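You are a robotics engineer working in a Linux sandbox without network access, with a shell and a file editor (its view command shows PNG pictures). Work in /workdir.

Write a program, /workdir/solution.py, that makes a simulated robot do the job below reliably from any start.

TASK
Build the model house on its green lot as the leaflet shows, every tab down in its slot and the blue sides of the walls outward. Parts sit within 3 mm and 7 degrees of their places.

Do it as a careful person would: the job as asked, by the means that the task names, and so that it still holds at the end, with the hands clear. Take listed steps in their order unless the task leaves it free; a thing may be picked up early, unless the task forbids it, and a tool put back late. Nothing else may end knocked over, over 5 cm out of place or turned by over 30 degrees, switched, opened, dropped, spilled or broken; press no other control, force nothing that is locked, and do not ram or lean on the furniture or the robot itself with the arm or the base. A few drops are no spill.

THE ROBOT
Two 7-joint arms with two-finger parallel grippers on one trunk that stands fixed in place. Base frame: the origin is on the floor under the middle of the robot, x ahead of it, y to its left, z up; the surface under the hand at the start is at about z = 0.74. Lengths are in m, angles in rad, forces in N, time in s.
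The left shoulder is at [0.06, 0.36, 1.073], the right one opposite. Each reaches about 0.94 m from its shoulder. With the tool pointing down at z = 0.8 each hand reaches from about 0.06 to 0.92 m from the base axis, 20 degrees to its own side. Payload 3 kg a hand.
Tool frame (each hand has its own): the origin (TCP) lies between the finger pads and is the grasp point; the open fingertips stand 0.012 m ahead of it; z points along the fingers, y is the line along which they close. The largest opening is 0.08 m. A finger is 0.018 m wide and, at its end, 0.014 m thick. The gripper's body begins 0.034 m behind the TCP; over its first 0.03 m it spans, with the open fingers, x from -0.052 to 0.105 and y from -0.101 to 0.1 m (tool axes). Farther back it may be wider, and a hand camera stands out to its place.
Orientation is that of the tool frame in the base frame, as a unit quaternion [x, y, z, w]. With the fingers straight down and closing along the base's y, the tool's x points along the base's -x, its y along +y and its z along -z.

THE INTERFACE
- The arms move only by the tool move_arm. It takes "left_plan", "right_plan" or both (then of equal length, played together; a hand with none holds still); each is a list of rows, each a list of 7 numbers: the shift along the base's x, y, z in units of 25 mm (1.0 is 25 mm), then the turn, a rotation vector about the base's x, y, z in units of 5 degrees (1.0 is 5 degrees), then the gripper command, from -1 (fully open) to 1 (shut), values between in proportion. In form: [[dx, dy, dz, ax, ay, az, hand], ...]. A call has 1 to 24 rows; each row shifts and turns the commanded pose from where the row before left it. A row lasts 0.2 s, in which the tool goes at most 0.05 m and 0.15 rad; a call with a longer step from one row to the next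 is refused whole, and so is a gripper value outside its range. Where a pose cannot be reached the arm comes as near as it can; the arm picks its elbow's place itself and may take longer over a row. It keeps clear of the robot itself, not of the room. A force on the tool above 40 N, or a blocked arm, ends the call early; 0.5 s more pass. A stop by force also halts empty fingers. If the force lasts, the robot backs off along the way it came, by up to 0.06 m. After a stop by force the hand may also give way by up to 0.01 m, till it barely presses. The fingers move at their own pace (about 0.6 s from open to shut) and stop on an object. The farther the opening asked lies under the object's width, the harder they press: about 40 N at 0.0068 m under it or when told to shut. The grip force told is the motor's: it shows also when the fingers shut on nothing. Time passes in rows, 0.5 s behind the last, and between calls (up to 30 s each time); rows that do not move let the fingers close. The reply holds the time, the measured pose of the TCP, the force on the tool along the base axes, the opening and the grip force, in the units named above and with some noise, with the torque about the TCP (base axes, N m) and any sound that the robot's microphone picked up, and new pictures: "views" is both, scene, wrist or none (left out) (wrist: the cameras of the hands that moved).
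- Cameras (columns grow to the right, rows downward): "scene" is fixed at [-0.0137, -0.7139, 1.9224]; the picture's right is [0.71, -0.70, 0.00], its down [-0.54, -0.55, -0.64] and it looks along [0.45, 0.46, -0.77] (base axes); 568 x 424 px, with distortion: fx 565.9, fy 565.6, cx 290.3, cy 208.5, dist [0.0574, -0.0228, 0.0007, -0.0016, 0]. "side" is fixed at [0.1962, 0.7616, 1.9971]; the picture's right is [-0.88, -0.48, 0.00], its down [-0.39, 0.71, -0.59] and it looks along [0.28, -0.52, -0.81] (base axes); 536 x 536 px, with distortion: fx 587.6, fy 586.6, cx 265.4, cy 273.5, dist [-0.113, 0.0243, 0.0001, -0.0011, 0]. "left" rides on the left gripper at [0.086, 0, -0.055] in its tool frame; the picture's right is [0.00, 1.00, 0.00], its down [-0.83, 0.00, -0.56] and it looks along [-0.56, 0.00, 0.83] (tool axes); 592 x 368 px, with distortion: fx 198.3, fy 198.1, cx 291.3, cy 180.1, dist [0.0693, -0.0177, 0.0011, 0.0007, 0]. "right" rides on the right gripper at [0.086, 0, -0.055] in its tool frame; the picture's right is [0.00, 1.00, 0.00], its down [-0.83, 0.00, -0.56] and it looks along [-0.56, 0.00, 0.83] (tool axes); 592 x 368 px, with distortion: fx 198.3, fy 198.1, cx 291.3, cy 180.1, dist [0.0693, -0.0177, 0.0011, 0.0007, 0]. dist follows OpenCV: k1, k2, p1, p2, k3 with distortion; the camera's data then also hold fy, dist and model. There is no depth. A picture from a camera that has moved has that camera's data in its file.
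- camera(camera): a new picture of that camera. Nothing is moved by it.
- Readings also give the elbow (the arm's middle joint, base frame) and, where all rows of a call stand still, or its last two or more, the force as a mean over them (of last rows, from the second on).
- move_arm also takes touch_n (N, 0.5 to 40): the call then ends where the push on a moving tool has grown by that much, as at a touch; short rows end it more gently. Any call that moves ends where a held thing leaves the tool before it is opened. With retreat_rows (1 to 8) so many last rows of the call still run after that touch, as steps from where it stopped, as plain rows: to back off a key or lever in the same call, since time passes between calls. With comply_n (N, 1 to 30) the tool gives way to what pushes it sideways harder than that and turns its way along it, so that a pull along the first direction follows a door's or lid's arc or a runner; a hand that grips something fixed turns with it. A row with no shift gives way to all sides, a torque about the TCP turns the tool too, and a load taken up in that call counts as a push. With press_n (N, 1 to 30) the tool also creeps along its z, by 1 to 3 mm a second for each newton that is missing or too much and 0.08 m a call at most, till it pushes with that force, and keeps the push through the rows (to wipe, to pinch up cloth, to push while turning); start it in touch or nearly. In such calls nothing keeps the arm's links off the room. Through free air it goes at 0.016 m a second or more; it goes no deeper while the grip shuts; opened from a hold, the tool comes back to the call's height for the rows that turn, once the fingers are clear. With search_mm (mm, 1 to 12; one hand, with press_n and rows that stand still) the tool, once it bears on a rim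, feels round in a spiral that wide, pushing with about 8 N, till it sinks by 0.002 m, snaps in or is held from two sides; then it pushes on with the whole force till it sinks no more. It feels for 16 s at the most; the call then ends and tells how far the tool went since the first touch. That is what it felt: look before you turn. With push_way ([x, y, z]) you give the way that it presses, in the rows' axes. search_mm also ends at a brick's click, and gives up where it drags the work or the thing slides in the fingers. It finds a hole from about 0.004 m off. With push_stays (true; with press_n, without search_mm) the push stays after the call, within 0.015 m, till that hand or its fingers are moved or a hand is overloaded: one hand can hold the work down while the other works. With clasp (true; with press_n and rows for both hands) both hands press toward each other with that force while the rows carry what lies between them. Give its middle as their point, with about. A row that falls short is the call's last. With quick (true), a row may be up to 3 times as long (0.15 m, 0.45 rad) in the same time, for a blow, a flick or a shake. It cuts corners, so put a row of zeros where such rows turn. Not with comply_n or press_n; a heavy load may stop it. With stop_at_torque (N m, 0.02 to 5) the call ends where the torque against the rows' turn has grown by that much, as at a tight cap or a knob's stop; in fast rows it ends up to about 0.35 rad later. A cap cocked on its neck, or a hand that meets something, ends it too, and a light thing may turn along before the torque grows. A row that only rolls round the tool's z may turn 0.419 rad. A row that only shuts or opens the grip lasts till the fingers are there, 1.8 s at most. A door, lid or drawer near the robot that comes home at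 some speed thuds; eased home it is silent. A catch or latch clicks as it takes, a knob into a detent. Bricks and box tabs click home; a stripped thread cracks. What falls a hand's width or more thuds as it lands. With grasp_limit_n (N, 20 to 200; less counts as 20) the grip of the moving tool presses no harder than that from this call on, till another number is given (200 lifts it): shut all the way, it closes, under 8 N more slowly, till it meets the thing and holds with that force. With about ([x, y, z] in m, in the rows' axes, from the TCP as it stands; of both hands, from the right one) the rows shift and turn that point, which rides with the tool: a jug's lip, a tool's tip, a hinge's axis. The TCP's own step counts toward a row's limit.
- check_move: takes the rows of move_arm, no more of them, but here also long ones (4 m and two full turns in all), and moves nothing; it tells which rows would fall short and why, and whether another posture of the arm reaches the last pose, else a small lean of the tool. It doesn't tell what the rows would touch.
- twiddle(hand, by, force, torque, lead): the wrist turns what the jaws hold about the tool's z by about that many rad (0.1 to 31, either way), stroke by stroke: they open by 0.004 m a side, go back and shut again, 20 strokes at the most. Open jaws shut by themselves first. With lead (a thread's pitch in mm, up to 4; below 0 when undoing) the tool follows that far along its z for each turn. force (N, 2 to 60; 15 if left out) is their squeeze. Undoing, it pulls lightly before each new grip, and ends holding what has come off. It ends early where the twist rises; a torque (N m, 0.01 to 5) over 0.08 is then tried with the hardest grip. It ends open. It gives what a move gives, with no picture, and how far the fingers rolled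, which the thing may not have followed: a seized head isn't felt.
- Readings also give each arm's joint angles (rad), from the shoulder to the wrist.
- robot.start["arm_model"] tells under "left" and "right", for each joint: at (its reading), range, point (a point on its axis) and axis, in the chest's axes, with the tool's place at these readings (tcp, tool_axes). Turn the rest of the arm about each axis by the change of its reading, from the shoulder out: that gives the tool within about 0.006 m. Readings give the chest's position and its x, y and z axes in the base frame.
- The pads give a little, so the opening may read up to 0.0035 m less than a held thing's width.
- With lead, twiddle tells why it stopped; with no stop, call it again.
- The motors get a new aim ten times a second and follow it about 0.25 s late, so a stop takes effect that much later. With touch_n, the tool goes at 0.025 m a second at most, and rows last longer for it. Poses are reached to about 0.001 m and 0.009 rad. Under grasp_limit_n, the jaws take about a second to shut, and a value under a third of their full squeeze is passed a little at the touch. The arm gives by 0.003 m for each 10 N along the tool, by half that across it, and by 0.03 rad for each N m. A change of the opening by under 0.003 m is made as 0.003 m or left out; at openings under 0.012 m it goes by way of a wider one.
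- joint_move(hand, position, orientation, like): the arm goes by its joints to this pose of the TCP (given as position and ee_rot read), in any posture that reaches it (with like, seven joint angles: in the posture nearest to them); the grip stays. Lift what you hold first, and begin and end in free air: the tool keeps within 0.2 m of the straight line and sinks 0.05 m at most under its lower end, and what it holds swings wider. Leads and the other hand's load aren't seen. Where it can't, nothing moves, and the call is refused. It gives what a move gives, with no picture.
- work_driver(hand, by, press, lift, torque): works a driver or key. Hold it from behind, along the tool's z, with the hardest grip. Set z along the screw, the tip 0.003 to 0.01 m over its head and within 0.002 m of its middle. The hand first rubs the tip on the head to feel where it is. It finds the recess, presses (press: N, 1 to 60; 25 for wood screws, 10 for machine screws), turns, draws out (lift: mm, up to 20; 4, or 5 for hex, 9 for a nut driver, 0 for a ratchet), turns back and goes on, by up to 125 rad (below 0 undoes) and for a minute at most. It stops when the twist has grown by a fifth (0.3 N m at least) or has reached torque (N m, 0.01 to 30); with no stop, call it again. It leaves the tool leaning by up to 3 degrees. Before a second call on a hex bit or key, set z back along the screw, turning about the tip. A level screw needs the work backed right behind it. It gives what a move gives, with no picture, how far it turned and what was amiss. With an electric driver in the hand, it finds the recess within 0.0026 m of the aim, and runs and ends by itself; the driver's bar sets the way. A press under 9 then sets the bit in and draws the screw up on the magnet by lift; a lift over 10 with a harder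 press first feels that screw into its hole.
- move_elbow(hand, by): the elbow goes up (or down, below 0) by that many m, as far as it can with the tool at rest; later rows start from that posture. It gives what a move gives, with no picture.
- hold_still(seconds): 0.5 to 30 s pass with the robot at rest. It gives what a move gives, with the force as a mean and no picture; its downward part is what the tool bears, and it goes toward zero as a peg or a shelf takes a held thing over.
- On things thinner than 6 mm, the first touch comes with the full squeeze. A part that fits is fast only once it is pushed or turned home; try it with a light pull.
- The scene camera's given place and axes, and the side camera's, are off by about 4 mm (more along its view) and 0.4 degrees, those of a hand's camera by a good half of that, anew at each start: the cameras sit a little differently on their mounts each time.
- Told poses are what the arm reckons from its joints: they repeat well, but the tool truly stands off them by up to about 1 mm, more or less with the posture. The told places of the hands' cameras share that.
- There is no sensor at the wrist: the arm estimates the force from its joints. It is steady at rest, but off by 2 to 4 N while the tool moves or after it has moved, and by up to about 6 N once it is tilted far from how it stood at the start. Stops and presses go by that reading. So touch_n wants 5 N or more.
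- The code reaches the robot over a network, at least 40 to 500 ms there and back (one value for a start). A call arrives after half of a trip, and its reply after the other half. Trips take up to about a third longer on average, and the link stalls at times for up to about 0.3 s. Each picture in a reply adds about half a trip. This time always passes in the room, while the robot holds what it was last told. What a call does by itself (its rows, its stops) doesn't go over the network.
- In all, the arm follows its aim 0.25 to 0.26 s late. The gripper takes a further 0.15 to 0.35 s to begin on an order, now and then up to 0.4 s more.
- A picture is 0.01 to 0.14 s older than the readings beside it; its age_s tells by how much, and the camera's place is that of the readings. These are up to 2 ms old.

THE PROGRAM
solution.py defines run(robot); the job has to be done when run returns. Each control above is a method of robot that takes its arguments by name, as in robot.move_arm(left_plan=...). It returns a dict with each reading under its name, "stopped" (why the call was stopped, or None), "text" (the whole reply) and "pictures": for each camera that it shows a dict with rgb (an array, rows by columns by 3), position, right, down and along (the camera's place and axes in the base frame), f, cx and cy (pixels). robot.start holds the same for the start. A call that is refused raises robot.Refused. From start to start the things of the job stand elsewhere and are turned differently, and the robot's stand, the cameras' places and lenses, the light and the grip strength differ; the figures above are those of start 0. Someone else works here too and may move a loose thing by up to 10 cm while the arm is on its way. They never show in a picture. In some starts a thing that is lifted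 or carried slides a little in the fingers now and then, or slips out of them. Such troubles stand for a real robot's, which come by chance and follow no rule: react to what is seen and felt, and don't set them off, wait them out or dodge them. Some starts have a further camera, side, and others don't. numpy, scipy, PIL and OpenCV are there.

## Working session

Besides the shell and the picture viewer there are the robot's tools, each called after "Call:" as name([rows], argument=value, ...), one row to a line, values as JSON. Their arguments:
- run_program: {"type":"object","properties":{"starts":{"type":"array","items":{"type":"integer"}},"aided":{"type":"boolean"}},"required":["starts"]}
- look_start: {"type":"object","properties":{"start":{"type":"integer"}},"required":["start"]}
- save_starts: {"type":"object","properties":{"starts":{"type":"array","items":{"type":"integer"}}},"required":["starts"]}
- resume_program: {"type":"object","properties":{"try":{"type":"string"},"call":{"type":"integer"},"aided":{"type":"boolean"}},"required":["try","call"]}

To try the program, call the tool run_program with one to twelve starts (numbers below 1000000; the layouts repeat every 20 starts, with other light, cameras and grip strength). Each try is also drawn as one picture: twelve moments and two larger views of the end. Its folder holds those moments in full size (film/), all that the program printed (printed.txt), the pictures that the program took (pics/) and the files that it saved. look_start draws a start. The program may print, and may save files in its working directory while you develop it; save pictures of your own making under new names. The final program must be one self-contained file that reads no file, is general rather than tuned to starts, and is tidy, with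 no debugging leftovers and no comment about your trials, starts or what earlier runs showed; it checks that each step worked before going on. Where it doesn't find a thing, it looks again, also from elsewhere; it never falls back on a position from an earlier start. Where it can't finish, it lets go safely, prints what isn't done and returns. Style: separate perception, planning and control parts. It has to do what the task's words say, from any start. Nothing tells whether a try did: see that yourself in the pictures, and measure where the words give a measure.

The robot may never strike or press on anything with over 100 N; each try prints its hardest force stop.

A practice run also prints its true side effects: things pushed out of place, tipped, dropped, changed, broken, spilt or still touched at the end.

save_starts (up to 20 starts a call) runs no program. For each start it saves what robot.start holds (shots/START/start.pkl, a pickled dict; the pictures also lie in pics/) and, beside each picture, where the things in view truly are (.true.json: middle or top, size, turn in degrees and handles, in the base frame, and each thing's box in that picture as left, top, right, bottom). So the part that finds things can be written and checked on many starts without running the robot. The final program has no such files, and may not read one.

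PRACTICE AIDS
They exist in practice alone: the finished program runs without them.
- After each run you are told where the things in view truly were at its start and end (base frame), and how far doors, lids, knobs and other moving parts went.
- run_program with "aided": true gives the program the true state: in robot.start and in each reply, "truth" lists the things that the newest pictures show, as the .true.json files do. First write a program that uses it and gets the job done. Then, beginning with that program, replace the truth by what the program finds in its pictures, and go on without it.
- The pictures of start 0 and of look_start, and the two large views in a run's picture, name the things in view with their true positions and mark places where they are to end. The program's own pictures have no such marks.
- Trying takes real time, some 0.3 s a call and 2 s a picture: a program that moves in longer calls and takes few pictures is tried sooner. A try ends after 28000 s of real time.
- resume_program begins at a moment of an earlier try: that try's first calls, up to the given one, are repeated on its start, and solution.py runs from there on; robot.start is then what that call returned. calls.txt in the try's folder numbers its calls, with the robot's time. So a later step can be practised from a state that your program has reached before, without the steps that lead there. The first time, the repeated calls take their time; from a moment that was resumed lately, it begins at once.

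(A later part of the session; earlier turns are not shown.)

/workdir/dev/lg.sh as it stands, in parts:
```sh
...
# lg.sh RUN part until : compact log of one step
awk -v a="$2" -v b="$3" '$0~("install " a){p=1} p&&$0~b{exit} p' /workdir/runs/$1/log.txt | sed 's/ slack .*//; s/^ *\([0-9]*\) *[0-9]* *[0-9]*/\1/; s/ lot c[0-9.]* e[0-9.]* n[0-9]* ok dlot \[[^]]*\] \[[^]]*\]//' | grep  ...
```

```bash
cd /workdir/runs; grep -H -B1 -A2 " grope " 01[1245]_start*/log.txt | sed 's/ slack .*//; s/ lot c[0-9.]* e[0-9.]* n[0-9]* ok dlot \[[^]]*\] \[[^]]*\]//; s/.log.txt//' | cut -c1-150; cd ../dev; sed -n 1,215p ../src/c_perception.py | sed -n 95,215p
```

```text
011_start0- 137   290   27     STOPPED stopped in row 2 (left hand): it sank and bears again, or is held from two sides; the commanded pose is now the
011_start0: 137   290   27    grope [ 0.   0.5 -6. ] [-0.3 -0.   0.1] F[-0.1 -0.4  1. ] stopped in row 2 (left hand): it sank and bears again, or is h
011_start0- 139   290   28    fit_with_lot part c2.6 e0.86 n4988 ok seat [ 0.1 -0.1 -1.2] [0.3 0.1 0. ]
011_start0- 139   290   28   fit_in_hand True in tool [ 0.2 -0.1  0.3] [-0.   0.1 -0. ] ERR[-0.8 -0.2 -0.8]
--
011_start0- 321   669   49    feel right TOUCH left [1.2 0.4 3.2] [-0.2  0.1 -0. ] F[1.2 1.5 1.1] w13.5
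011_start0: 322   686   49    grope [-1.6 -1.1  0.2] [ 0.6 -0.3 -0.7] F[1.  6.9 5.4] None
011_start0- 324   686   49   absent ['chimney', 'fence']
011_start0- 324   686   49   absent ['chimney', 'fence']
--
011_start0- 350   754   56     STOPPED stopped in row 2 (right hand): it sank and bears again, or is held from two sides; the commanded pose is now th
011_start0: 350   754   56    grope [-1.3 -0.7 -0.1] [ 0.6 -0.8 -0. ] F[ 0.3  0.5 -1. ] stopped in row 2 (right hand): it sank and bears again, or is 
011_start0- 352   754   56   absent ['chimney']
011_start0- 352   754   56   absent ['chimney']
--
011_start0- 507  1100   88    feel right TOUCH left [-0.3  0.4  2.7] [-0.1 -0.3 -0. ] F[ 1.7  1.6 -0.2] w20.5
011_start0: 508  1117   88    grope [2.4 1.  3.3] [ 0.4  0.4 -0.8] F[0.  3.8 4.9] None
011_start0- 510  1117   88   fit_in_hand False in tool [0. 0. 0.] [0. 0. 0.] ERR[2.  0.3 3.8]
011_start0- 511  1120   88   feel right - left [-0.3 -2.4 -3.8] [-0.6 -0.   0.9] F[ 0.4  1.4 -3.2] w19.5
--
011_start15- 318   685   65    feel right TOUCH left [-0.1  0.2  3.4] [ 0.2 -0.1  0.1] F[ 0.4 -1.   2.1] w13.5
011_start15: 319   702   65    grope [ 1.2 -0.5  0. ] [ 0.2 -0.1  0.6] F[2.8 4.8 7.8] None
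011_start15- 321   702   65    fit_with_lot part c2.9 e0.73 n73825 ok seat [1.7 0.2 1.5] [-0.1 -0.   0.3]
011_start15- 321   702   65   fit_in_hand True in tool [ 0.1  1.1 -0.1] [-0.3 -0.1  0.3] ERR[0.4 0.4 0. ]
--
011_start15- 345   762   68     STOPPED stopped in row 2 (right hand): it sank and bears again, or is held from two sides; the commanded pose is now t
011_start15: 345   762   68    grope [-1.4 -2.3  0.1] [ 1.  -0.8  0.7] F[ 1.  -1.1  1.1] stopped in row 2 (right hand): it sank and bears again, or is
011_start15- 347   762   69    fit_with_lot part c2.7 e0.82 n7274 ok seat [-2.1  2.6  1.8] [ 2.3  4.3 -0. ]
011_start15- 347   762   69   fit_in_hand True in tool [-2.7 -0.2 -1. ] [ 0.  -3.9 -0. ] ERR[-0.1  0.7  1.4]
--
011_start3-  50   129   30     STOPPED stopped in row 2 (left hand): it sank and bears again, or is held from two sides; the commanded pose is now the
011_start3:  50   129   30    grope [-1.4  1.4 -5.8] [-0.6  0.3 -0. ] F[-0.9  0.5  1.7] stopped in row 2 (left hand): it sank and bears again, or is h
011_start3-  52   129   31    fit_with_lot part c2.6 e0.80 n7406 ok seat [ 0.  -0.1  0.9] [-0.4 -0.3  0.3]
011_start3-  52   129   31   fit_in_hand True in tool [ 0.2 -0.3 -0.6] [-0.   0.1 -0. ] ERR[-0.7 -0.4  0.8]
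--
011_start3- 141   321   38    feel left TOUCH left [ 0.4 -0.8  4. ] [-0.2 -0.1 -0.2] F[-1.1 -1.7 -0.8] w5.5
011_start3: 142   338   38    grope [-3.5 -4.7 -0.8] [ 1.1 -0.9  0.1] F[-4.8  2.6  8.3] None
011_start3- 144   338   39    fit_with_lot part c2.6 e0.89 n6182 ok seat [ 0.1 -2.3  0.8] [2.4 0.9 0.1]
011_start3- 144   338   39   fit_in_hand True in tool [0.7 0.8 1.1] [-1.1  1.2  0.1] ERR[-1.3 -0.6  1.5]
--
011_start3- 241   549   53     STOPPED stopped in row 2 (right hand): it sank and bears again, or is held from two sides; the commanded pose is now th
011_start3: 241   549   53    grope [-0.3 -0.2 -6.2] [-0.1  0.   0. ] F[1.  0.  3.9] stopped in row 2 (right hand): it sank and bears again, or is hel
011_start3- 243   549   53   absent ['cross wall', 'window wall']
011_start3- 243   549   53   absent ['cross wall', 'window wall']
--
011_start3- 268   608   57    feel left TOUCH left [ 0.1  1.4 -3.3] [ 0.3 -0.1 -0.1] F[ 2.2 -0.2  0.5] w5.3
011_start3: 269   626   57    grope [ 1.4 -1.8 -1.1] [-1.7  1.4  0. ] F[3.8 5.9 8. ] None
011_start3- 271   626   57    fit_with_lot part c2.5 e0.91 n3967 ok seat [-0.1 -0.5  1.1] [ 1.5 -0.5  0. ]
011_start3- 271   626   57   fit_in_hand True in tool [ 1.9 -1.2  3.1] [ 1.1  2.3 -0. ] ERR[-0.4  0.3  1.2]
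--
011_start3- 423   976   83    feel right TOUCH left [0.1 1.1 3.2] [-0.2 -0.2  0.1] F[1.3 0.5 2.8] w13.4
011_start3: 424   993   83    grope [ 0.2 -0.8 -0.5] [ 0.1 -0.6 -0.5] F[2.4 1.9 5.4] None
011_start3- 426   993   84    fit_with_lot part c2.9 e0.75 n75721 ok seat [-0.3 -0.3  1.9] [-0.   0.  -0.2]
011_start3- 426   993   84   fit_in_hand True in tool [-1.4  0.3 -0.7] [-0.3 -0.7 -0.2] ERR[ 1.1 -0.6  2.4]
--
011_start3- 501  1187  112     STOPPED stopped in row 2 (right hand): it sank and bears again, or is held from two sides; the commanded pose is now th
011_start3: 501  1187  112    grope [-2.5  1.7 -0.7] [-0.6  0.5 -0.2] F[1.6 0.2 3.3] stopped in row 2 (right hand): it sank and bears again, or is hel
011_start3- 503  1187  113    fit_with_lot part c1.7 e0.67 n7899 ok seat [ 0.2 -0.7  3.3] [-2.9  2.2 -0. ]
011_start3- 503  1187  113   fit_in_hand True in tool [ 2.2  0.4 -0.4] [-0.7  3.1 -0.1] ERR[ 2.1 -3.6  3.4]
--
011_start3- 623  1425  131    feel left - left [ 0.5 -0.9  3.3] [-0.  -0.1 -0.1] F[-0.3  1.4  5. ] w24.4
011_start3: 624  1442  131    grope [-0.2  0.9 -1.8] [-0.5  0.4 -1.2] F[-4.1 -1.2  6.9] None
011_start3- 626  1442  132    fit_with_lot part c1.8 e0.74 n3291 ok seat [-7.4 -0.9  3.2] [-1.1  6.7 -0. ]
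011_start3- 626  1442  132   fit_in_hand True in tool [-7.4 -0.2 -3.5] [-0.  -6.7 -0.1] ERR[ 0.8 -1.4  1.9]
--
011_start3- 684  1551  142    feel left TOUCH left [0.3 0.1 3.1] [ 0.2  0.2 -0. ] F[-0.6 -1.   0. ] w24.4
011_start3: 685  1568  142    grope [ 1.1  0.7 -1.1] [-0.4  0.4 -0.8] F[-4.3 -4.1  7. ] None
011_start3- 687  1568  143    fit_with_lot part c1.9 e0.71 n3347 ok seat [-4.9 -0.5  2.2] [0.1 3.9 0. ]
011_start3- 687  1568  143   fit_in_hand True in tool [-5.1 -0.7 -2. ] [ 0.7 -4.2  0.1] ERR[ 1.2 -0.5  1.4]
--
011_start3- 734  1650  150    feel left - left [ 0.1 -0.1  3.4] [0.  0.1 0. ] F[ 1.2 -0.2  3.4] w24.4
011_start3: 735  1667  150    grope [-0.3  1.4 -1. ] [-0.4  0.6 -1. ] F[-5.9 -2.  10. ] None
011_start3- 737  1667  151    fit_with_lot part c1.9 e0.72 n3278 ok seat [-5.7 -0.9  2.7] [-0.6  5.8  0. ]
011_start3- 737  1667  151   fit_in_hand True in tool [-7.3 -0.5 -2.4] [ 0.2 -6.2 -0.1] ERR[ 1.4 -1.2  1.7]
--
011_start6-  48   106   23    feel right TOUCH left [-0.3 -1.   7. ] [ 0.1 -0.1  0.1] F[-1.  -1.1 -0.2] w5.4
011_start6:  49   123   23    grope [-0.3  3.4  0.1] [-0.5 -0.3 -0.8] F[-2.3 -4.8  7.8] None
011_start6-  51   123   23    fit_with_lot part c2.9 e0.95 n4491 ok seat [-10.5   0.1   5.5] [ 0.8  4.  -0.3]
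011_start6-  51   123   23   fit_in_hand True in tool [-8.4 -0.4 -0.2] [ 0.4 -4.3 -0.3] ERR[-0.8  3.3  0.1]
--
011_start6- 345   674   49    feel right TOUCH left [0.1 0.8 7. ] [-0.1 -0.3 -0.2] F[-0.8  1.3  0. ] w23.6
011_start6: 346   692   49    grope [ 0.7  2.1 -8.2] [-0.1  0.4 -0.6] F[-6.  -1.6  7.2] None
011_start6- 348   692   50   fit_in_hand False in tool [0. 0. 0.] [0. 0. 0.] ERR[ 0.   5.7 -3.1]
011_start6- 349   695   50   feel right - left [-0.8  1.9 -4.3] [ 0.1 -0.2  1.1] F[-1.9 -0.5 -0.7] w23.6
--
011_start6- 403   804   60    feel right TOUCH left [0.2 0.4 3.8] [-0.1 -0.3  0.3] F[-2.5  0.1  1.6] w13.5
011_start6: 404   821   60    grope [-0.1  2.7 -0.9] [ 0.2 -0.2 -1.1] F[-3.5 -1.1  9.1] None
011_start6- 406   821   60   absent ['gable']
011_start6- 406   821   60   absent ['gable']
--
011_start6- 466   934   73    feel right TOUCH left [0.5 0.1 3.9] [ 0.1 -0.2 -0.1] F[-1.7 -0.9 -0.9] w41.0
011_start6: 467   952   73    grope [ 0.8  0.4 -3.1] [ 0.1 -0.5 -1.5] F[-1.6  0.6  7.5] None
011_start6- 469   952   73   absent ['chimney']
011_start6- 469   952   74   absent ['chimney']
--
015_start57- 498  1073   76    feel left TOUCH left [ 0.2 -0.5 13. ] [ 0.1 -0.4  0. ] F[ 0.2 -0.4  0.5] w18.5
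015_start57: 499  1090   76    grope [ 1.  -0.2  5.3] [-0.   0.2 -1.1] F[0.  1.2 8.2] None
015_start57- 501  1090   77   fit_in_hand c2.0 e0.63 n2342 ok in tool [-2.5 -1.3  5.9] [ 0.9 -0.4  0.3] ERR[2.  0.1 0.7]
015_start57- 501  1090   77   fit_with_lot part c2.0 e0.66 n2315 ok seat [0.6 1.4 8.8] [0.3 1.  0. ]
            return points
        for k in range(len(points)):
            if depths[k - 1] * depths[k] < 0:
                kept.append(points[k] + (points[k - 1] - points[k]) * depths[k] / (depths[k] - depths[k - 1]))
            if depths[k] >= 0:
                kept.append(points[k])
        return np.array(kept)

    def fill(self, points, plane, paint):
        if points[:, 2].max() < self.NEAREST:
            return
        points = self.cropped(points)
        nearest, farthest = points[:, 2].min(), points[:, 2].max()
        focal, centre = self.lens
        pixels = points[:, :2] / points[:, 2:] * focal + centre
        x0, y0 = np.maximum(pixels.min(0), 0).astype(int)
        x1, y1 = np.minimum(pixels.max(0) + 2, self.paint.shape[::-1]).astype(int)
        if x1 <= x0 or y1 <= y0:
            return
        mask = np.zeros((y1 - y0, x1 - x0), np.uint8)
        cv2.fillConvexPoly(mask, np.round((pixels - (x0, y0)) * 16).astype(np.int32), 1, shift=4)
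        nearness = ((np.arange(x0, x1) - centre[0]) * (plane[0] / focal) + plane[2]
                    + (np.arange(y0, y1)[:, None] - centre[1]) * (plane[1] / focal))
        nearness = np.clip(nearness, 1 / farthest, 1.0001 / nearest)
        front = (mask > 0) & (nearness > self.nearness[y0:y1, x0:x1])
        self.nearness[y0:y1, x0:x1][front] = nearness[front]
        self.paint[y0:y1, x0:x1][front] = paint


class Table:
    """The table top: its height and the corners of the part known to be there."""

    def __init__(self):
        self.height, self.low, self.high = 0.74, np.array([0.35, -0.55]), np.array([1.1, 0.55])

    def grid(self, low, high, cell):
        xs, ys = [np.arange(low[k], high[k], cell) for k in (0, 1)]
        return np.stack(np.meshgrid(xs, ys, [self.height], indexing='ij'), -1)[:, :, 0].astype(np.float32)

    def inset(self, point):
        """How far a point lies inside the edges."""
        return np.minimum(point[:2] - self.low, self.high - point[:2]).min()

    def find_edges(self, views):
        """Its near and side edges are the innermost steps in brightness that run all the way along."""
        xs, steps = self.brightness_steps(views, (0.2, -0.45), (0.4, 0.45), 0)
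        self.low[0] = xs[steps > 0.08].max(initial=0.28)
        ys, steps = self.brightness_steps(views, (0.45, -0.95), (1.05, 0.95), 1)
        for corner, side in ((self.low, -1), (self.high, 1)):
            corner[1] = side * np.abs(ys[(side * ys > 0.45) & (steps > 0.08)]).min(initial=0.75)

    def brightness_steps(self, views, low, high, axis):
        """Places along one axis, and the typical change in brightness at each."""
        grid, steps = np.moveaxis(self.grid(low, high, 5 * MM), axis, 1), []
        for view in views:
            local = apply(inverse(view.camera), grid)
            index = view.index(view.pixels(local))
            light = np.where(view.blind.take(index) | (local[..., 2] < 0.05), np.nan, view.rgb[..., 1].take(index))
            steps.append(np.abs(np.log((light[:, 2:] + DARK_FLOOR) / (light[:, :-2] + DARK_FLOOR))))
        return grid[0, 1:-1, axis], np.ma.median(np.ma.masked_invalid(np.vstack(steps)), 0).filled(0)


class Eye:
    """What has been learnt about one hand's camera: its true place on the mount, and its colour cast."""

    def __init__(self):
        self.mount = np.eye(4)
        self.table_colour = None


class View:
    """One picture of a hand's camera, undistorted, with its colours told relative to the table's."""

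    def __init__(self, eye, picture, robot_parts, things, table):
        self.eye, self.slack, self.table = eye, np.eye(4), table
        axes = np.array([picture['right'], picture['down'], picture['along']]).T
        self.told = pose(Rotation.from_matrix(axes).as_matrix(), picture['position'])
        self.focal, self.centre = picture['f'], np.array([picture['cx'], picture['cy']]) - 0.5
        self.size = np.array(picture['rgb'].shape[1::-1])
        lenses = [np.array([[self.focal, 0, self.centre[0]], [0, focal_y, self.centre[1]], [0, 0, 1]])
                  for focal_y in (picture.get('fy', self.focal), self.focal)]
        maps = cv2.initUndistortRectifyMap(lenses[0], np.array(picture.get('dist', [0.0] * 5), float), None,
                                           lenses[1], tuple(self.size), cv2.CV_32FC1)
        rgb = cv2.remap(np.ascontiguousarray(picture['rgb']), *maps, cv2.INTER_CUBIC)
        self.blind = self.blind_spots(maps, robot_parts)
        self.rgb = cv2.GaussianBlur(rgb, (0, 0), 0.6)
        logs = np.log(self.rgb.astype(np.float32) + DARK_FLOOR)
        self.table_colour = self.balance(logs, things)
        colours = colour_of(logs - self.table_colour.astype(np.float32))
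        bins = ((np.arcsinh(colours / COLOUR_SCALE) - COLOUR_LOW) / COLOUR_STEP).astype(np.int32)
        self.code = np.ravel_multi_index(np.moveaxis(bins, -1, 0), COLOUR_BINS, mode='clip').astype(np.int32)
        self.backdrop = self.inland = self.odds = self.ceiling = None

    @property
    def camera(self):
        return self.told @ self.eye.mount @ self.slack

    def blank(self):
        shape = self.size[::-1]
        return Canvas((self.focal, self.centre), np.zeros(shape, np.uint8), np.full(shape, 0.1, np.float32))

    def blind_spots(self, maps, robot_parts):
        """Pixels that show the robot itself or lie outside the picture."""
        hidden = self.blank().draw(robot_parts, self.camera).nearness > 0.1
        hidden |= (maps[0] < 0) | (maps[0] > self.size[0] - 1) | (maps[1] < 0) | (maps[1] > 0.92 * self.size[1])
        hidden[[0, -1]] = hidden[:, [0, -1]] = True
        return cv2.dilate(hidden.astype(np.uint8), np.ones((7, 7), np.uint8)) > 0

    def bare_table(self):
        canvas, camera = self.blank(), self.camera.astype(np.float32)
        across, down = [((np.arange(n) - c) / self.focal).astype(np.float32) for n, c in zip(self.size, self.centre)]
        rays = [row[0] * across + row[1] * down[:, None] + row[2] for row in camera[:3]]
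        nearness = np.maximum(rays[2] / np.float32(self.table.height - camera[2, 3]), 0.1)
        canvas.paint[:] = TABLE
        for k in (0, 1):
            reach = camera[k, 3] + rays[k] / nearness
            canvas.paint[(reach < self.table.low[k]) | (reach > self.table.high[k])] = ANYTHING
        canvas.nearness[:] = nearness
        return canvas

    def balance(self, logs, things):
```

```bash
cd /workdir && wc -l src/* && cat src/f_job*
```

```text
   210 src/a_geometry.py
   325 src/b_kit.py
   791 src/c_perception.py
   761 src/d_planning.py
   200 src/e_control.py
   505 src/f_job.py
  2792 total


# =============================================================================================
# The job
# =============================================================================================

SURVEY_SPOTS = [(0.36, 0.17), (0.6, 0.17), (0.6, 0.46), (0.36, 0.46)]
OVERSHOOT = 3 * MM
ATTEMPTS = 16
TRIES_PER_HOLD = 3


class Scout:
    """Gets the hands about, and keeps the world up to date with what their cameras see."""

    def __init__(self, rig, world):
        self.rig, self.world = rig, world

    def try_travel(self, hand, goal, opening=None, close=False):
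        """Take a hand to a pose, if there is a clear way; `close` lets it come right up to the other hand."""
        things, other, table = self.world.known(hand.part), self.rig.other(hand).shape, self.world.table
        scene = Obstacles(things + other, table) if close else Obstacles(things, table, other)
        load = hand.part and Thing(hand.part.kind, inverse(hand.grasp))
        route = Router(hand.arm, load, scene, hand.tool, goal, (hand.width, opening or hand.width)).plan()
        if not route:
            return False
        if opening and abs(opening - hand.opening) > 2 * MM:
            hand.follow(route[0], TRAVEL)
            hand.set_opening(opening)
            route = route[1:]
        hand.follow(sum(route, []), CARRY if load else TRAVEL)
        hand.raise_elbow()
        return True

    def travel(self, hand, goal, opening=None, close=False):
        if not self.try_travel(hand, goal, opening, close):
            hand.arm.balk(goal)
            raise Setback('the %s hand has no clear way' % hand.name)

    def park(self, hand):
        """Take an empty hand out of the way. Returns whether it is there."""
        if hand.is_at(hand.arm.parking, 0.03, 5 * DEG):
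            return True
        if hand.part or not self.try_travel(hand, hand.arm.parking, close=True):
            return False
        hand.unwind()
        return True

    def go_alone(self, hand, goal, opening=None):
        """Take a hand to a pose, with the other one out of the way if it can be."""
        parked = self.park(self.rig.other(hand))
        if not self.try_travel(hand, goal, opening, close=not parked):
            self.park(hand)
            self.park(self.rig.other(hand))
            self.travel(hand, goal, opening, close=True)

    def picture(self, hand):
        return self.rig.picture(hand, self.world)

    def look_at(self, points, distance, earlier, subject, hands=None):
        """A view of these points, from another side than the earlier views."""
        world, plans = self.world, []
        avoid = [unit(points.mean(0) - view.camera[:3, 3]) for view in earlier]
        for hand in hands or [hand for hand in self.rig.hands if not hand.part]:
            other = self.rig.other(hand)
            scene = Obstacles(world.known(), world.table, other.shape if other.part else other.arm.parked)
            plans.append(plan_view(hand.arm, hand.tool, points, distance, scene, Obstacles(world.known(subject)), avoid,
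                                   34 if subject.kind is CHERRY else 50))
        plan = cheapest(plans, 2)
        if not plan:
            raise Setback('no camera can get a view')
        hand = self.rig.hand_of(plan.arm)
        self.go_alone(hand, plan.tool, WIDEST)
        return self.picture(hand)

    def look_round(self, thing, distance, hands=None, count=3):
        """Views of a thing from different sides."""
        views = []
        for _ in range(count):
            views.append(self.look_at(landmarks(thing.kind, thing.pose), distance, views, thing, hands))
        self.world.review(views)
        return views

    def post_observer(self, worker, points, stops, avoid):
        """Bring the other hand to where it looks at these points across the worker's pads, clear of its next stops."""
        world, hand = self.world, self.rig.other(worker)
        working = worker.shape + [piece for stop in stops for piece in worker.arm.shape(stop, worker.width + 0.01)]
        plan = plan_view(hand.arm, hand.tool, points, 0.24, Obstacles(world.known(), world.table, working),
                         Obstacles(world.known(worker.part) + worker.shape), avoid, 30, 0.014, worker.tool[:3, 1])
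        return [hand] if plan and self.try_travel(hand, plan.tool, WIDEST) else []

    def sweep_table(self, pitch, yaw):
        views = []
        for hand in self.rig.hands:
            if hand.part or hand.tool[2, 3] < self.world.table.height + 0.24 and not self.park(hand):
                raise Setback('the %s hand is not free to search' % hand.name)
            hand.set_opening(WIDEST)
        for x, y in SURVEY_SPOTS:
            self.rig.move_both([camera_tool((x, y * hand.arm.side, 1.1), yaw * hand.arm.side * DEG, pitch * DEG)
                                for hand in self.rig.hands])
            views += [self.picture(hand) for hand in self.rig.hands]
        return views

    def survey(self):
        """Find everything, and calibrate both cameras on the lot."""
        world, views = self.world, self.sweep_table(28, 0)
        world.table.find_edges(views)
        world.stand.pose = find_stand(views, world.table)
        self.find_all([world.lot], views)
        world.calibrate(views)
        self.find_all([world.rack, world.strip], views)
        world.fill_rack()
        self.find_all(sorted((part for part in world.parts if part.kind not in RACK_ORDER),
                             key=lambda part: -part.kind.skin.area), views)
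        world.calibrate(views + [view for hand in self.rig.hands for view in self.look_round(world.lot, 0.22, [hand])])

    def find_all(self, things, views):
        spots = [self.world.find(thing, views)[1] for thing in things]
        for thing, spot in zip(things, spots):
            if thing.pose is None and not (spot is not None and self.examine(thing, spot, 0.24, 0.15)):
                self.hunt(thing, views)

    def examine(self, thing, spot, distance, radius):
        """Look at a spot from several sides till the thing is found there. Returns the views, or None."""
        views = []
        for count in (2, 3, 5):
            points = spot + 0.03 * sphere_points(20) if thing.pose is None else landmarks(thing.kind, thing.pose)
            while len(views) < count:
                views.append(self.look_at(points, distance, views, thing))
            self.world.review(views, thing)
            sure, likeliest = self.world.find(thing, views, (spot, radius))
            if sure and (np.linalg.norm(likeliest - spot) < 0.04 and distance < 0.25 or count > 2):
                return views
            if likeliest is not None and (sure or count > 2):
                spot, distance = likeliest, 0.2
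                if not sure:
                    self.world.forget(thing)
        return None

    def hunt(self, thing, views=None):
        """Search the whole table for a thing, and look closer at the likeliest place."""
        for pitch, yaw in ((28, 0), (42, 35), (15, -35)):
            self.world.forget(thing)
            if not views:
                views = self.sweep_table(pitch, yaw)
                self.world.review(views)
            likeliest = self.world.find(thing, views)[1]
            if likeliest is not None and (views := self.examine(thing, likeliest, 0.24, 0.15)):
                return views
            views = None
        self.world.forget(thing)
        raise Impasse('the %s is not to be found' % thing.kind.name)

    def locate(self, thing, distance=0.2, radius=0.15):
        """Make sure where a thing is. Returns the views that show it."""
        return thing.pose is not None and self.examine(thing, thing.middle, distance, radius) or self.hunt(thing)


class Builder:
    """Works through the leaflet, looking before each move and checking after it."""

    def __init__(self, robot):
        self.rig, self.world = Rig(robot), World()
        self.scout, self.arms = Scout(self.rig, self.world), [hand.arm for hand in self.rig.hands]
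        self.steps = dict(zip(self.world.parts, LEAFLET_STEPS))
        self.failed_grasps = {part: [] for part in self.steps}
        self.failed_sights = {part: [] for part in self.steps}
        self.placed, self.flawed = [], set()

    def build(self):
        self.persist(self.scout.survey)
        for part in self.steps:
            if part.kind is ROOF:
                self.mend()
            self.persist(self.install, part)
            self.placed.append(part)
        self.mend()

    def mend(self):
        """Look the house over, and see again to every part that does not sit right and can still be got at."""
        self.flawed.clear()
        for part in self.persist(self.inspect):
            if self.persist(lambda: self.check(part, self.scout.look_round(part, 0.2))):
                continue
            if any(burden in self.placed for burden in burdens(self.world, part)):
                self.flawed.add(part)
            else:
                self.placed.remove(part)
                self.persist(self.install, part)
                self.placed.append(part)

    def persist(self, action, *arguments):
        """Try an action again and again, putting things straight after each setback."""
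        setback = None
        for _ in range(ATTEMPTS):
            try:
                if setback:
                    self.recover(setback)
                return action(*arguments)
            except Setback as latest:
                setback = latest
                print('setback:', setback)
        raise Impasse(setback)

    def recover(self, setback):
        """Open fingers that hold nothing, and look for what was dropped or lost."""
        for hand in self.rig.hands:
            if not hand.part and hand.opening == 0:
                hand.let_go(min(hand.width + 12 * MM, WIDEST))
        if isinstance(setback, Dropped):
            part = setback.part
            part.pose = Relief(self.world.known(part), self.world.table).rest(part.kind, part.pose[None])[0]
            self.scout.locate(part, 0.3, 0.3)
        if isinstance(setback, Lost) and not self.scout.examine(setback.thing, setback.thing.middle, 0.25, 0.15):
            self.free_hands()
            self.scout.hunt(setback.thing)

    def free_hands(self):
        for hand in self.rig.hands:
            if hand.part:
                self.put_down(hand.part)

    def seat(self, part):
        return self.world.lot.pose @ self.steps[part][1]

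    def destination(self, part):
        return seat_on_lot(self.world, part, self.steps[part])

    def transfer(self, part, destination):
        return Transfer(self.world, self.arms, part, destination, self.failed_grasps[part])

    def is_seated(self, part, slack=1.0):
        off = misfit(part, self.seat(part))
        return off.aside < 1.8 * MM * slack and off.rise < 1.4 * MM * slack and off.turned < 3.5 * DEG * slack

    def is_started(self, part, rise=6.5 * MM):
        off = misfit(part, self.seat(part))
        return off.aside < 2.8 * MM and off.rise < rise and off.turned < 12 * DEG

    def inspect(self):
        """The placed parts that a look round the house does not show seated."""
        views, doubtful = self.scout.look_round(self.world.lot, 0.25), []
        for part in self.placed:
            fit = self.world.fit_in_slot(part, nearest_twin(part.kind, self.seat(part), part.pose), views)
            if fit.covered > 500 and not (fit.good and self.is_seated(part, 1.3)):
                doubtful.append(part)
            part.pose = nearest_twin(part.kind, self.seat(part), part.pose)
        return doubtful

    def install(self, part):
        """Bring one part to its seat, from whatever state it is in."""
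        if not self.rig.holder(part):
            self.free_hands()
            views = self.scout.locate(part)
            if misfit(part, self.seat(part)).worst < 12 * MM and self.check(part, views):
                return
            self.fetch(part)
        place = self.arrange(part, self.destination(part))
        hand = self.rig.holder(part)
        hand.tries += 1
        if not place or hand.tries > TRIES_PER_HOLD:
            self.failed_grasps[part] += [hand.grasp] if place else []
            self.put_down(part, staging_ground(self.transfer(part, self.destination(part))))
            raise Setback('the %s has to be taken anew' % part.kind.name)
        watchers = self.insert(hand, place)
        if not self.check(part, [self.scout.picture(hand) for hand in watchers]):
            raise Setback('the %s is not seen to be seated' % part.kind.name)

    def check(self, part, views):
        """Whether the part is seated; one that has only started into its slot is pressed home first."""
        for force in (12, 24, None):
            believed = part.pose
            if not self.world.fit_in_slot(part, nearest_twin(part.kind, self.seat(part), believed), views).good:
                part.pose = believed
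                return False
            if self.is_seated(part, 1.0 if force else 1.5):
                part.pose = nearest_twin(part.kind, self.seat(part), part.pose)
                return True
            if force and self.is_started(part) and self.press(part, force):
                views = self.scout.look_round(part, 0.2, count=2)
        return False

    def press(self, part, force):
        """Push a part down with the fingertips. Returns whether there was room to do so."""
        plan = plan_press(self.world, self.arms, part)
        if plan:
            hand, rise = self.rig.hand_of(plan.arm), max(misfit(part, self.seat(part)).rise, 0)
            above, near, beyond = [shift(0, 0, height) @ plan.tool for height in (0.02, 4 * MM, -rise - 9 * MM)]
            self.scout.go_alone(hand, above, 1 * MM)
            hand.feel((near, GUARDED), (beyond, CREEP), touch=force)
            hand.follow([[above]], CAREFUL)
            part.pose = nearest_twin(part.kind, self.seat(part), part.pose)
        return bool(plan)

    def fetch(self, part):
        """Pick a part up, after clearing away whatever lies on it or bars the way to it."""
        world = self.world
        for burden in burdens(world, part):
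            if burden not in self.placed and self.set_aside(burden):
                self.scout.locate(part)
        transfer = self.transfer(part, self.destination(part))
        pick = transfer.pick()
        if not pick and (staging := staging_ground(transfer)):
            pick = self.transfer(part, staging).pick()
        if not pick:
            self.make_room(transfer)
            raise Setback('there was no room to take the ' + part.kind.name)
        self.pick_up(part, pick)

    def make_room(self, transfer):
        """Take away a loose part that lies close beside the wanted one, or else push that one into the open."""
        part = transfer.part
        gaps = {other: gap(part.kind.body, part.pose, other.kind.body, other.pose, 0.12)
                for other in self.world.known(part, *self.placed) if other in self.world.parts}
        nearest = min(gaps, key=gaps.get, default=None)
        slotted = any(part in self.world.riders(base, 10 * MM) for base in self.world.bases)
        shove = not slotted and transfer.shove()
        if shove:
            self.shove(part, shove)
        elif nearest and gaps[nearest] < 0.12:
            self.set_aside(nearest)

    def shove(self, part, plan):
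        hand = self.rig.hand_of(plan.arm)
        self.scout.go_alone(hand, backed(plan.tool, BACK_OFF), 1 * MM)
        if not self.world.confirm(part, self.scout.picture(hand)):
            raise Setback('the %s is not seen where it was' % part.kind.name)
        if not hand.feel((backed(plan.tool, 5 * MM), GUARDED), (plan.tool, CREEP)):
            hand.feel((shift(plan.stroke) @ plan.tool, GUARDED))
            part.pose = shift((hand.tool - plan.tool)[:2, 3], 0) @ part.pose
        hand.follow([[backed(hand.tool, BACK_OFF)]], CAREFUL)

    def set_aside(self, part):
        """Get a loose part out of the way. Returns whether that could be done."""
        self.scout.locate(part)
        transfer = self.transfer(part, free_ground(self.world, part, 60))
        pick = transfer.pick()
        if pick:
            self.pick_up(part, pick)
            self.put_down(part)
        elif shove := transfer.shove():
            self.shove(part, shove)
        else:
            return False
        self.scout.locate(part)
        return True

    def pick_up(self, part, pick):
        hand = self.rig.hand_of(pick.arm)
        self.scout.go_alone(hand, backed(part.pose @ pick.grasp, BACK_OFF), pick.opening)
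        if not self.world.confirm(part, self.scout.picture(hand)):
            self.failed_grasps[part].append(pick.grasp)
            raise Setback('the %s is not seen where it was' % part.kind.name)
        self.close_in(hand, part, pick)
        taken_at = hand.tool
        if hand.feel((shift(0, 0, 14 * MM) @ taken_at, GUARDED), touch=2 * TOUCH):
            hand.feel((taken_at, CREEP))
            hand.let_go(pick.opening)
            self.failed_grasps[part].append(pick.grasp)
            raise Setback('the %s does not come free' % part.kind.name)

    def close_in(self, hand, part, plan):
        tool = part.pose @ plan.grasp
        self.failed_grasps[part].append(plan.grasp)
        touched = hand.feel((backed(tool, 0.03), CAREFUL), (backed(tool, 6 * MM), GUARDED)) or hand.feel((tool, CREEP))
        if touched and distance_between(hand.tool, tool) > 2.5 * MM:
            hand.follow([[backed(tool, BACK_OFF)]], CAREFUL)
            raise Setback('the fingers met something on their way to the ' + part.kind.name)
        hand.take(part, plan.grasp, plan.width)
        self.failed_grasps[part].pop()

    def arrange(self, part, destination):
        """How the held part gets to a destination, after the handovers that it needs; None if it cannot."""
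        transfer = self.transfer(part, destination)
        for relays in ((False, True), (False,), ()):
            hand = self.rig.holder(part)
            hold = hand.arm, hand.grasp, hand.part_width
            place = transfer.place(*hold)
            passing = not place and cheapest((transfer.handover(*hold, relay) for relay in relays), 1)
            if not passing:
                return place
            self.hand_over(hand, passing)

    def hand_over(self, giver, passing):
        taker, part = self.rig.other(giver), giver.part
        self.scout.go_alone(giver, passing.giver_tool)
        self.scout.travel(taker, backed(part.pose @ passing.grasp, BACK_OFF), passing.opening, close=True)
        expected = part.pose
        self.world.fit_in_hand(part, giver.tool, [self.scout.picture(hand) for hand in (taker, giver)])
        giver.grasp = inverse(part.pose) @ giver.tool
        moved = difference(part.pose @ passing.grasp, expected @ passing.grasp)
        if np.linalg.norm(moved[:3]) > 5 * MM or np.linalg.norm(moved[3:]) > 6 * DEG:
            raise Setback('the %s has shifted in the fingers' % part.kind.name)
        self.close_in(taker, part, passing)
        giver.let_go(passing.release)
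        self.scout.park(giver)

    def put_down(self, part, destination=None):
        """Lay the held part on the table, if it can be at the given destination."""
        place = destination and self.arrange(part, destination) or self.arrange(part, free_ground(self.world, part, 400))
        if not place:
            raise Setback('there is nowhere to put the %s down' % part.kind.name)
        hand = self.rig.holder(part)
        tool = place.seat @ hand.grasp
        self.scout.go_alone(hand, shift(0, 0, 25 * MM) @ tool)
        hand.feel((shift(0, 0, 8 * MM) @ tool, GUARDED), (shift(0, 0, -0.5 * MM) @ tool, CREEP))
        hand.let_go(place.opening)

    def insert(self, hand, place):
        """Put the held part into its slot and let go. Returns the hands whose cameras see it."""
        part, failed_sights = hand.part, self.failed_sights[hand.part]
        approach = Approach(self.world, part, place.seat, self.destination(part))
        self.scout.go_alone(hand, approach.hover @ hand.grasp)
        seated = approach.at(0) @ hand.grasp
        points = np.vstack([landmarks(part.kind, at)[::2] for at in (part.pose, approach.at(0))])
        watchers = [hand, *self.scout.post_observer(hand, points, [seated, backed(seated, BACK_OFF)], failed_sights)]
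        for attempt in range(3):
            if not self.line_up(watchers, approach, place):
                break
            self.lower(hand, approach, groping=attempt > 0)
            felt_home, seen = approach.offset[2] < 1.5 * MM, self.sight(watchers)[0].good
            if (seen or felt_home and attempt > 0) and self.is_started(part, (6.3 if felt_home else 4.8) * MM):
                hand.let_go(place.opening)
                return watchers
            hand.feel((shift(0, 0, approach.height - approach.offset[2]) @ hand.tool, GUARDED), touch=3 * TOUCH)
        failed_sights.append(unit(points.mean(0) - (watchers[-1].tool @ CAMERA_ON_TOOL)[:3, 3]))
        raise Setback('the %s does not go in as it is held' % part.kind.name)

    def line_up(self, watchers, approach, place):
        """Bring the held part over its slot as the cameras see them both. Returns whether they make it out."""
        hand, part = watchers[0], approach.part
        for _ in range(3):
            fit, lot_seen = self.sight(watchers)
            if not fit.good and not fit.plausible:
                return False
            if not lot_seen:
                raise Lost(self.world.lot)
            hover = approach.at(approach.height, 1) @ hand.grasp
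            if not hand.is_at(hover, 15 * MM, 10 * DEG) or not self.transfer(part, self.destination(part)).placing(
                    hand.arm, place.index, hand.grasp, hand.part_width, LEEWAY):
                raise Setback('the %s or the lot has shifted' % part.kind.name)
            if hand.is_at(hover, 4 * MM, 2 * DEG):
                break
            hand.feel((hover, GUARDED))
        return True

    def lower(self, hand, approach, groping):
        """Gently down to the slot and, if the part goes in, firmly home."""
        entry = approach.part.kind.entry

        def tool(rise, aside=0):
            return approach.at(rise, aside) @ hand.grasp

        stops = [tool(approach.height, 1), tool(entry + 6 * MM, 1), tool(entry + 6 * MM)]
        touched = hand.feel(*[(stop, GUARDED) for stop in stops], (tool(entry + 2 * MM), CREEP))
        if touched and approach.offset[2] > entry + 3 * MM:
            return
        home = tool(-0.5 * MM if approach.leaning else -OVERSHOOT)
        hand.feel((home, CREEP), touch=2 * TOUCH)
        if approach.offset[2] > TAB_DEPTH - 1.5 * MM and groping:
            hand.grope(-approach.seat[:3, 2], 10, 3 * MM)
        elif 1.2 * MM < approach.offset[2] < TAB_DEPTH - 1.5 * MM and not approach.leaning:
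            hand.feel((home, CREEP), touch=3.5 * TOUCH)
        hand.ease()

    def sight(self, watchers):
        """Measure how the part is held and where the lot is. Returns the part's fit, and whether the lot is seen."""
        hand, part, world, lot = watchers[0], watchers[0].part, self.world, self.world.lot
        views = [self.scout.picture(watcher) for watcher in watchers]
        world.review(views, part)
        fit, believed = world.fit_in_hand(part, hand.tool, views), part.pose
        joint_fit, lot_fit = world.fit_with_lot(part, held_freedom(part.kind, hand.tool), views)
        if not lot_fit.good and world.find(lot, views, (lot.middle, 0.15), margin=1.5)[0]:
            part.pose = believed
            joint_fit, lot_fit = world.fit_with_lot(part, held_freedom(part.kind, hand.tool), views)
        if not (fit.good and joint_fit.good):
            part.pose = believed
        hand.grasp = inverse(part.pose) @ hand.tool
        return fit, lot_fit.good or lot_fit.plausible

    def withdraw(self):
        """Lay down whatever is still held, and take both hands away."""
        self.free_hands()
        hands = sorted(self.rig.hands, key=lambda hand: -hand.tool[2, 3])
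        if not all([self.scout.park(hand) for hand in hands]) and not all([self.scout.park(hand) for hand in hands]):
            raise Setback('the hands have no clear way back')

    def release(self):
        """The last resort: lower what is held straight down onto whatever is there, and let go."""
        for hand in self.rig.hands:
            if hand.part:
                drop = lowest(hand.part.kind, hand.part.pose) - self.world.table.height
                hand.feel((shift(0, 0, -drop) @ hand.tool, GUARDED))
                hand.let_go(min(hand.width + 12 * MM, WIDEST))


def run(robot):
    builder = Builder(robot)
    for stage in (builder.build, lambda: builder.persist(builder.withdraw), builder.release):
        try:
            stage()
        except (Impasse, Setback) as reason:
            print('stopped:', reason)
    missing = [part.kind.name for part in builder.steps if part not in builder.placed or part in builder.flawed]
    print('not done: ' + ', '.join(missing) if missing else 'the house is built')
```

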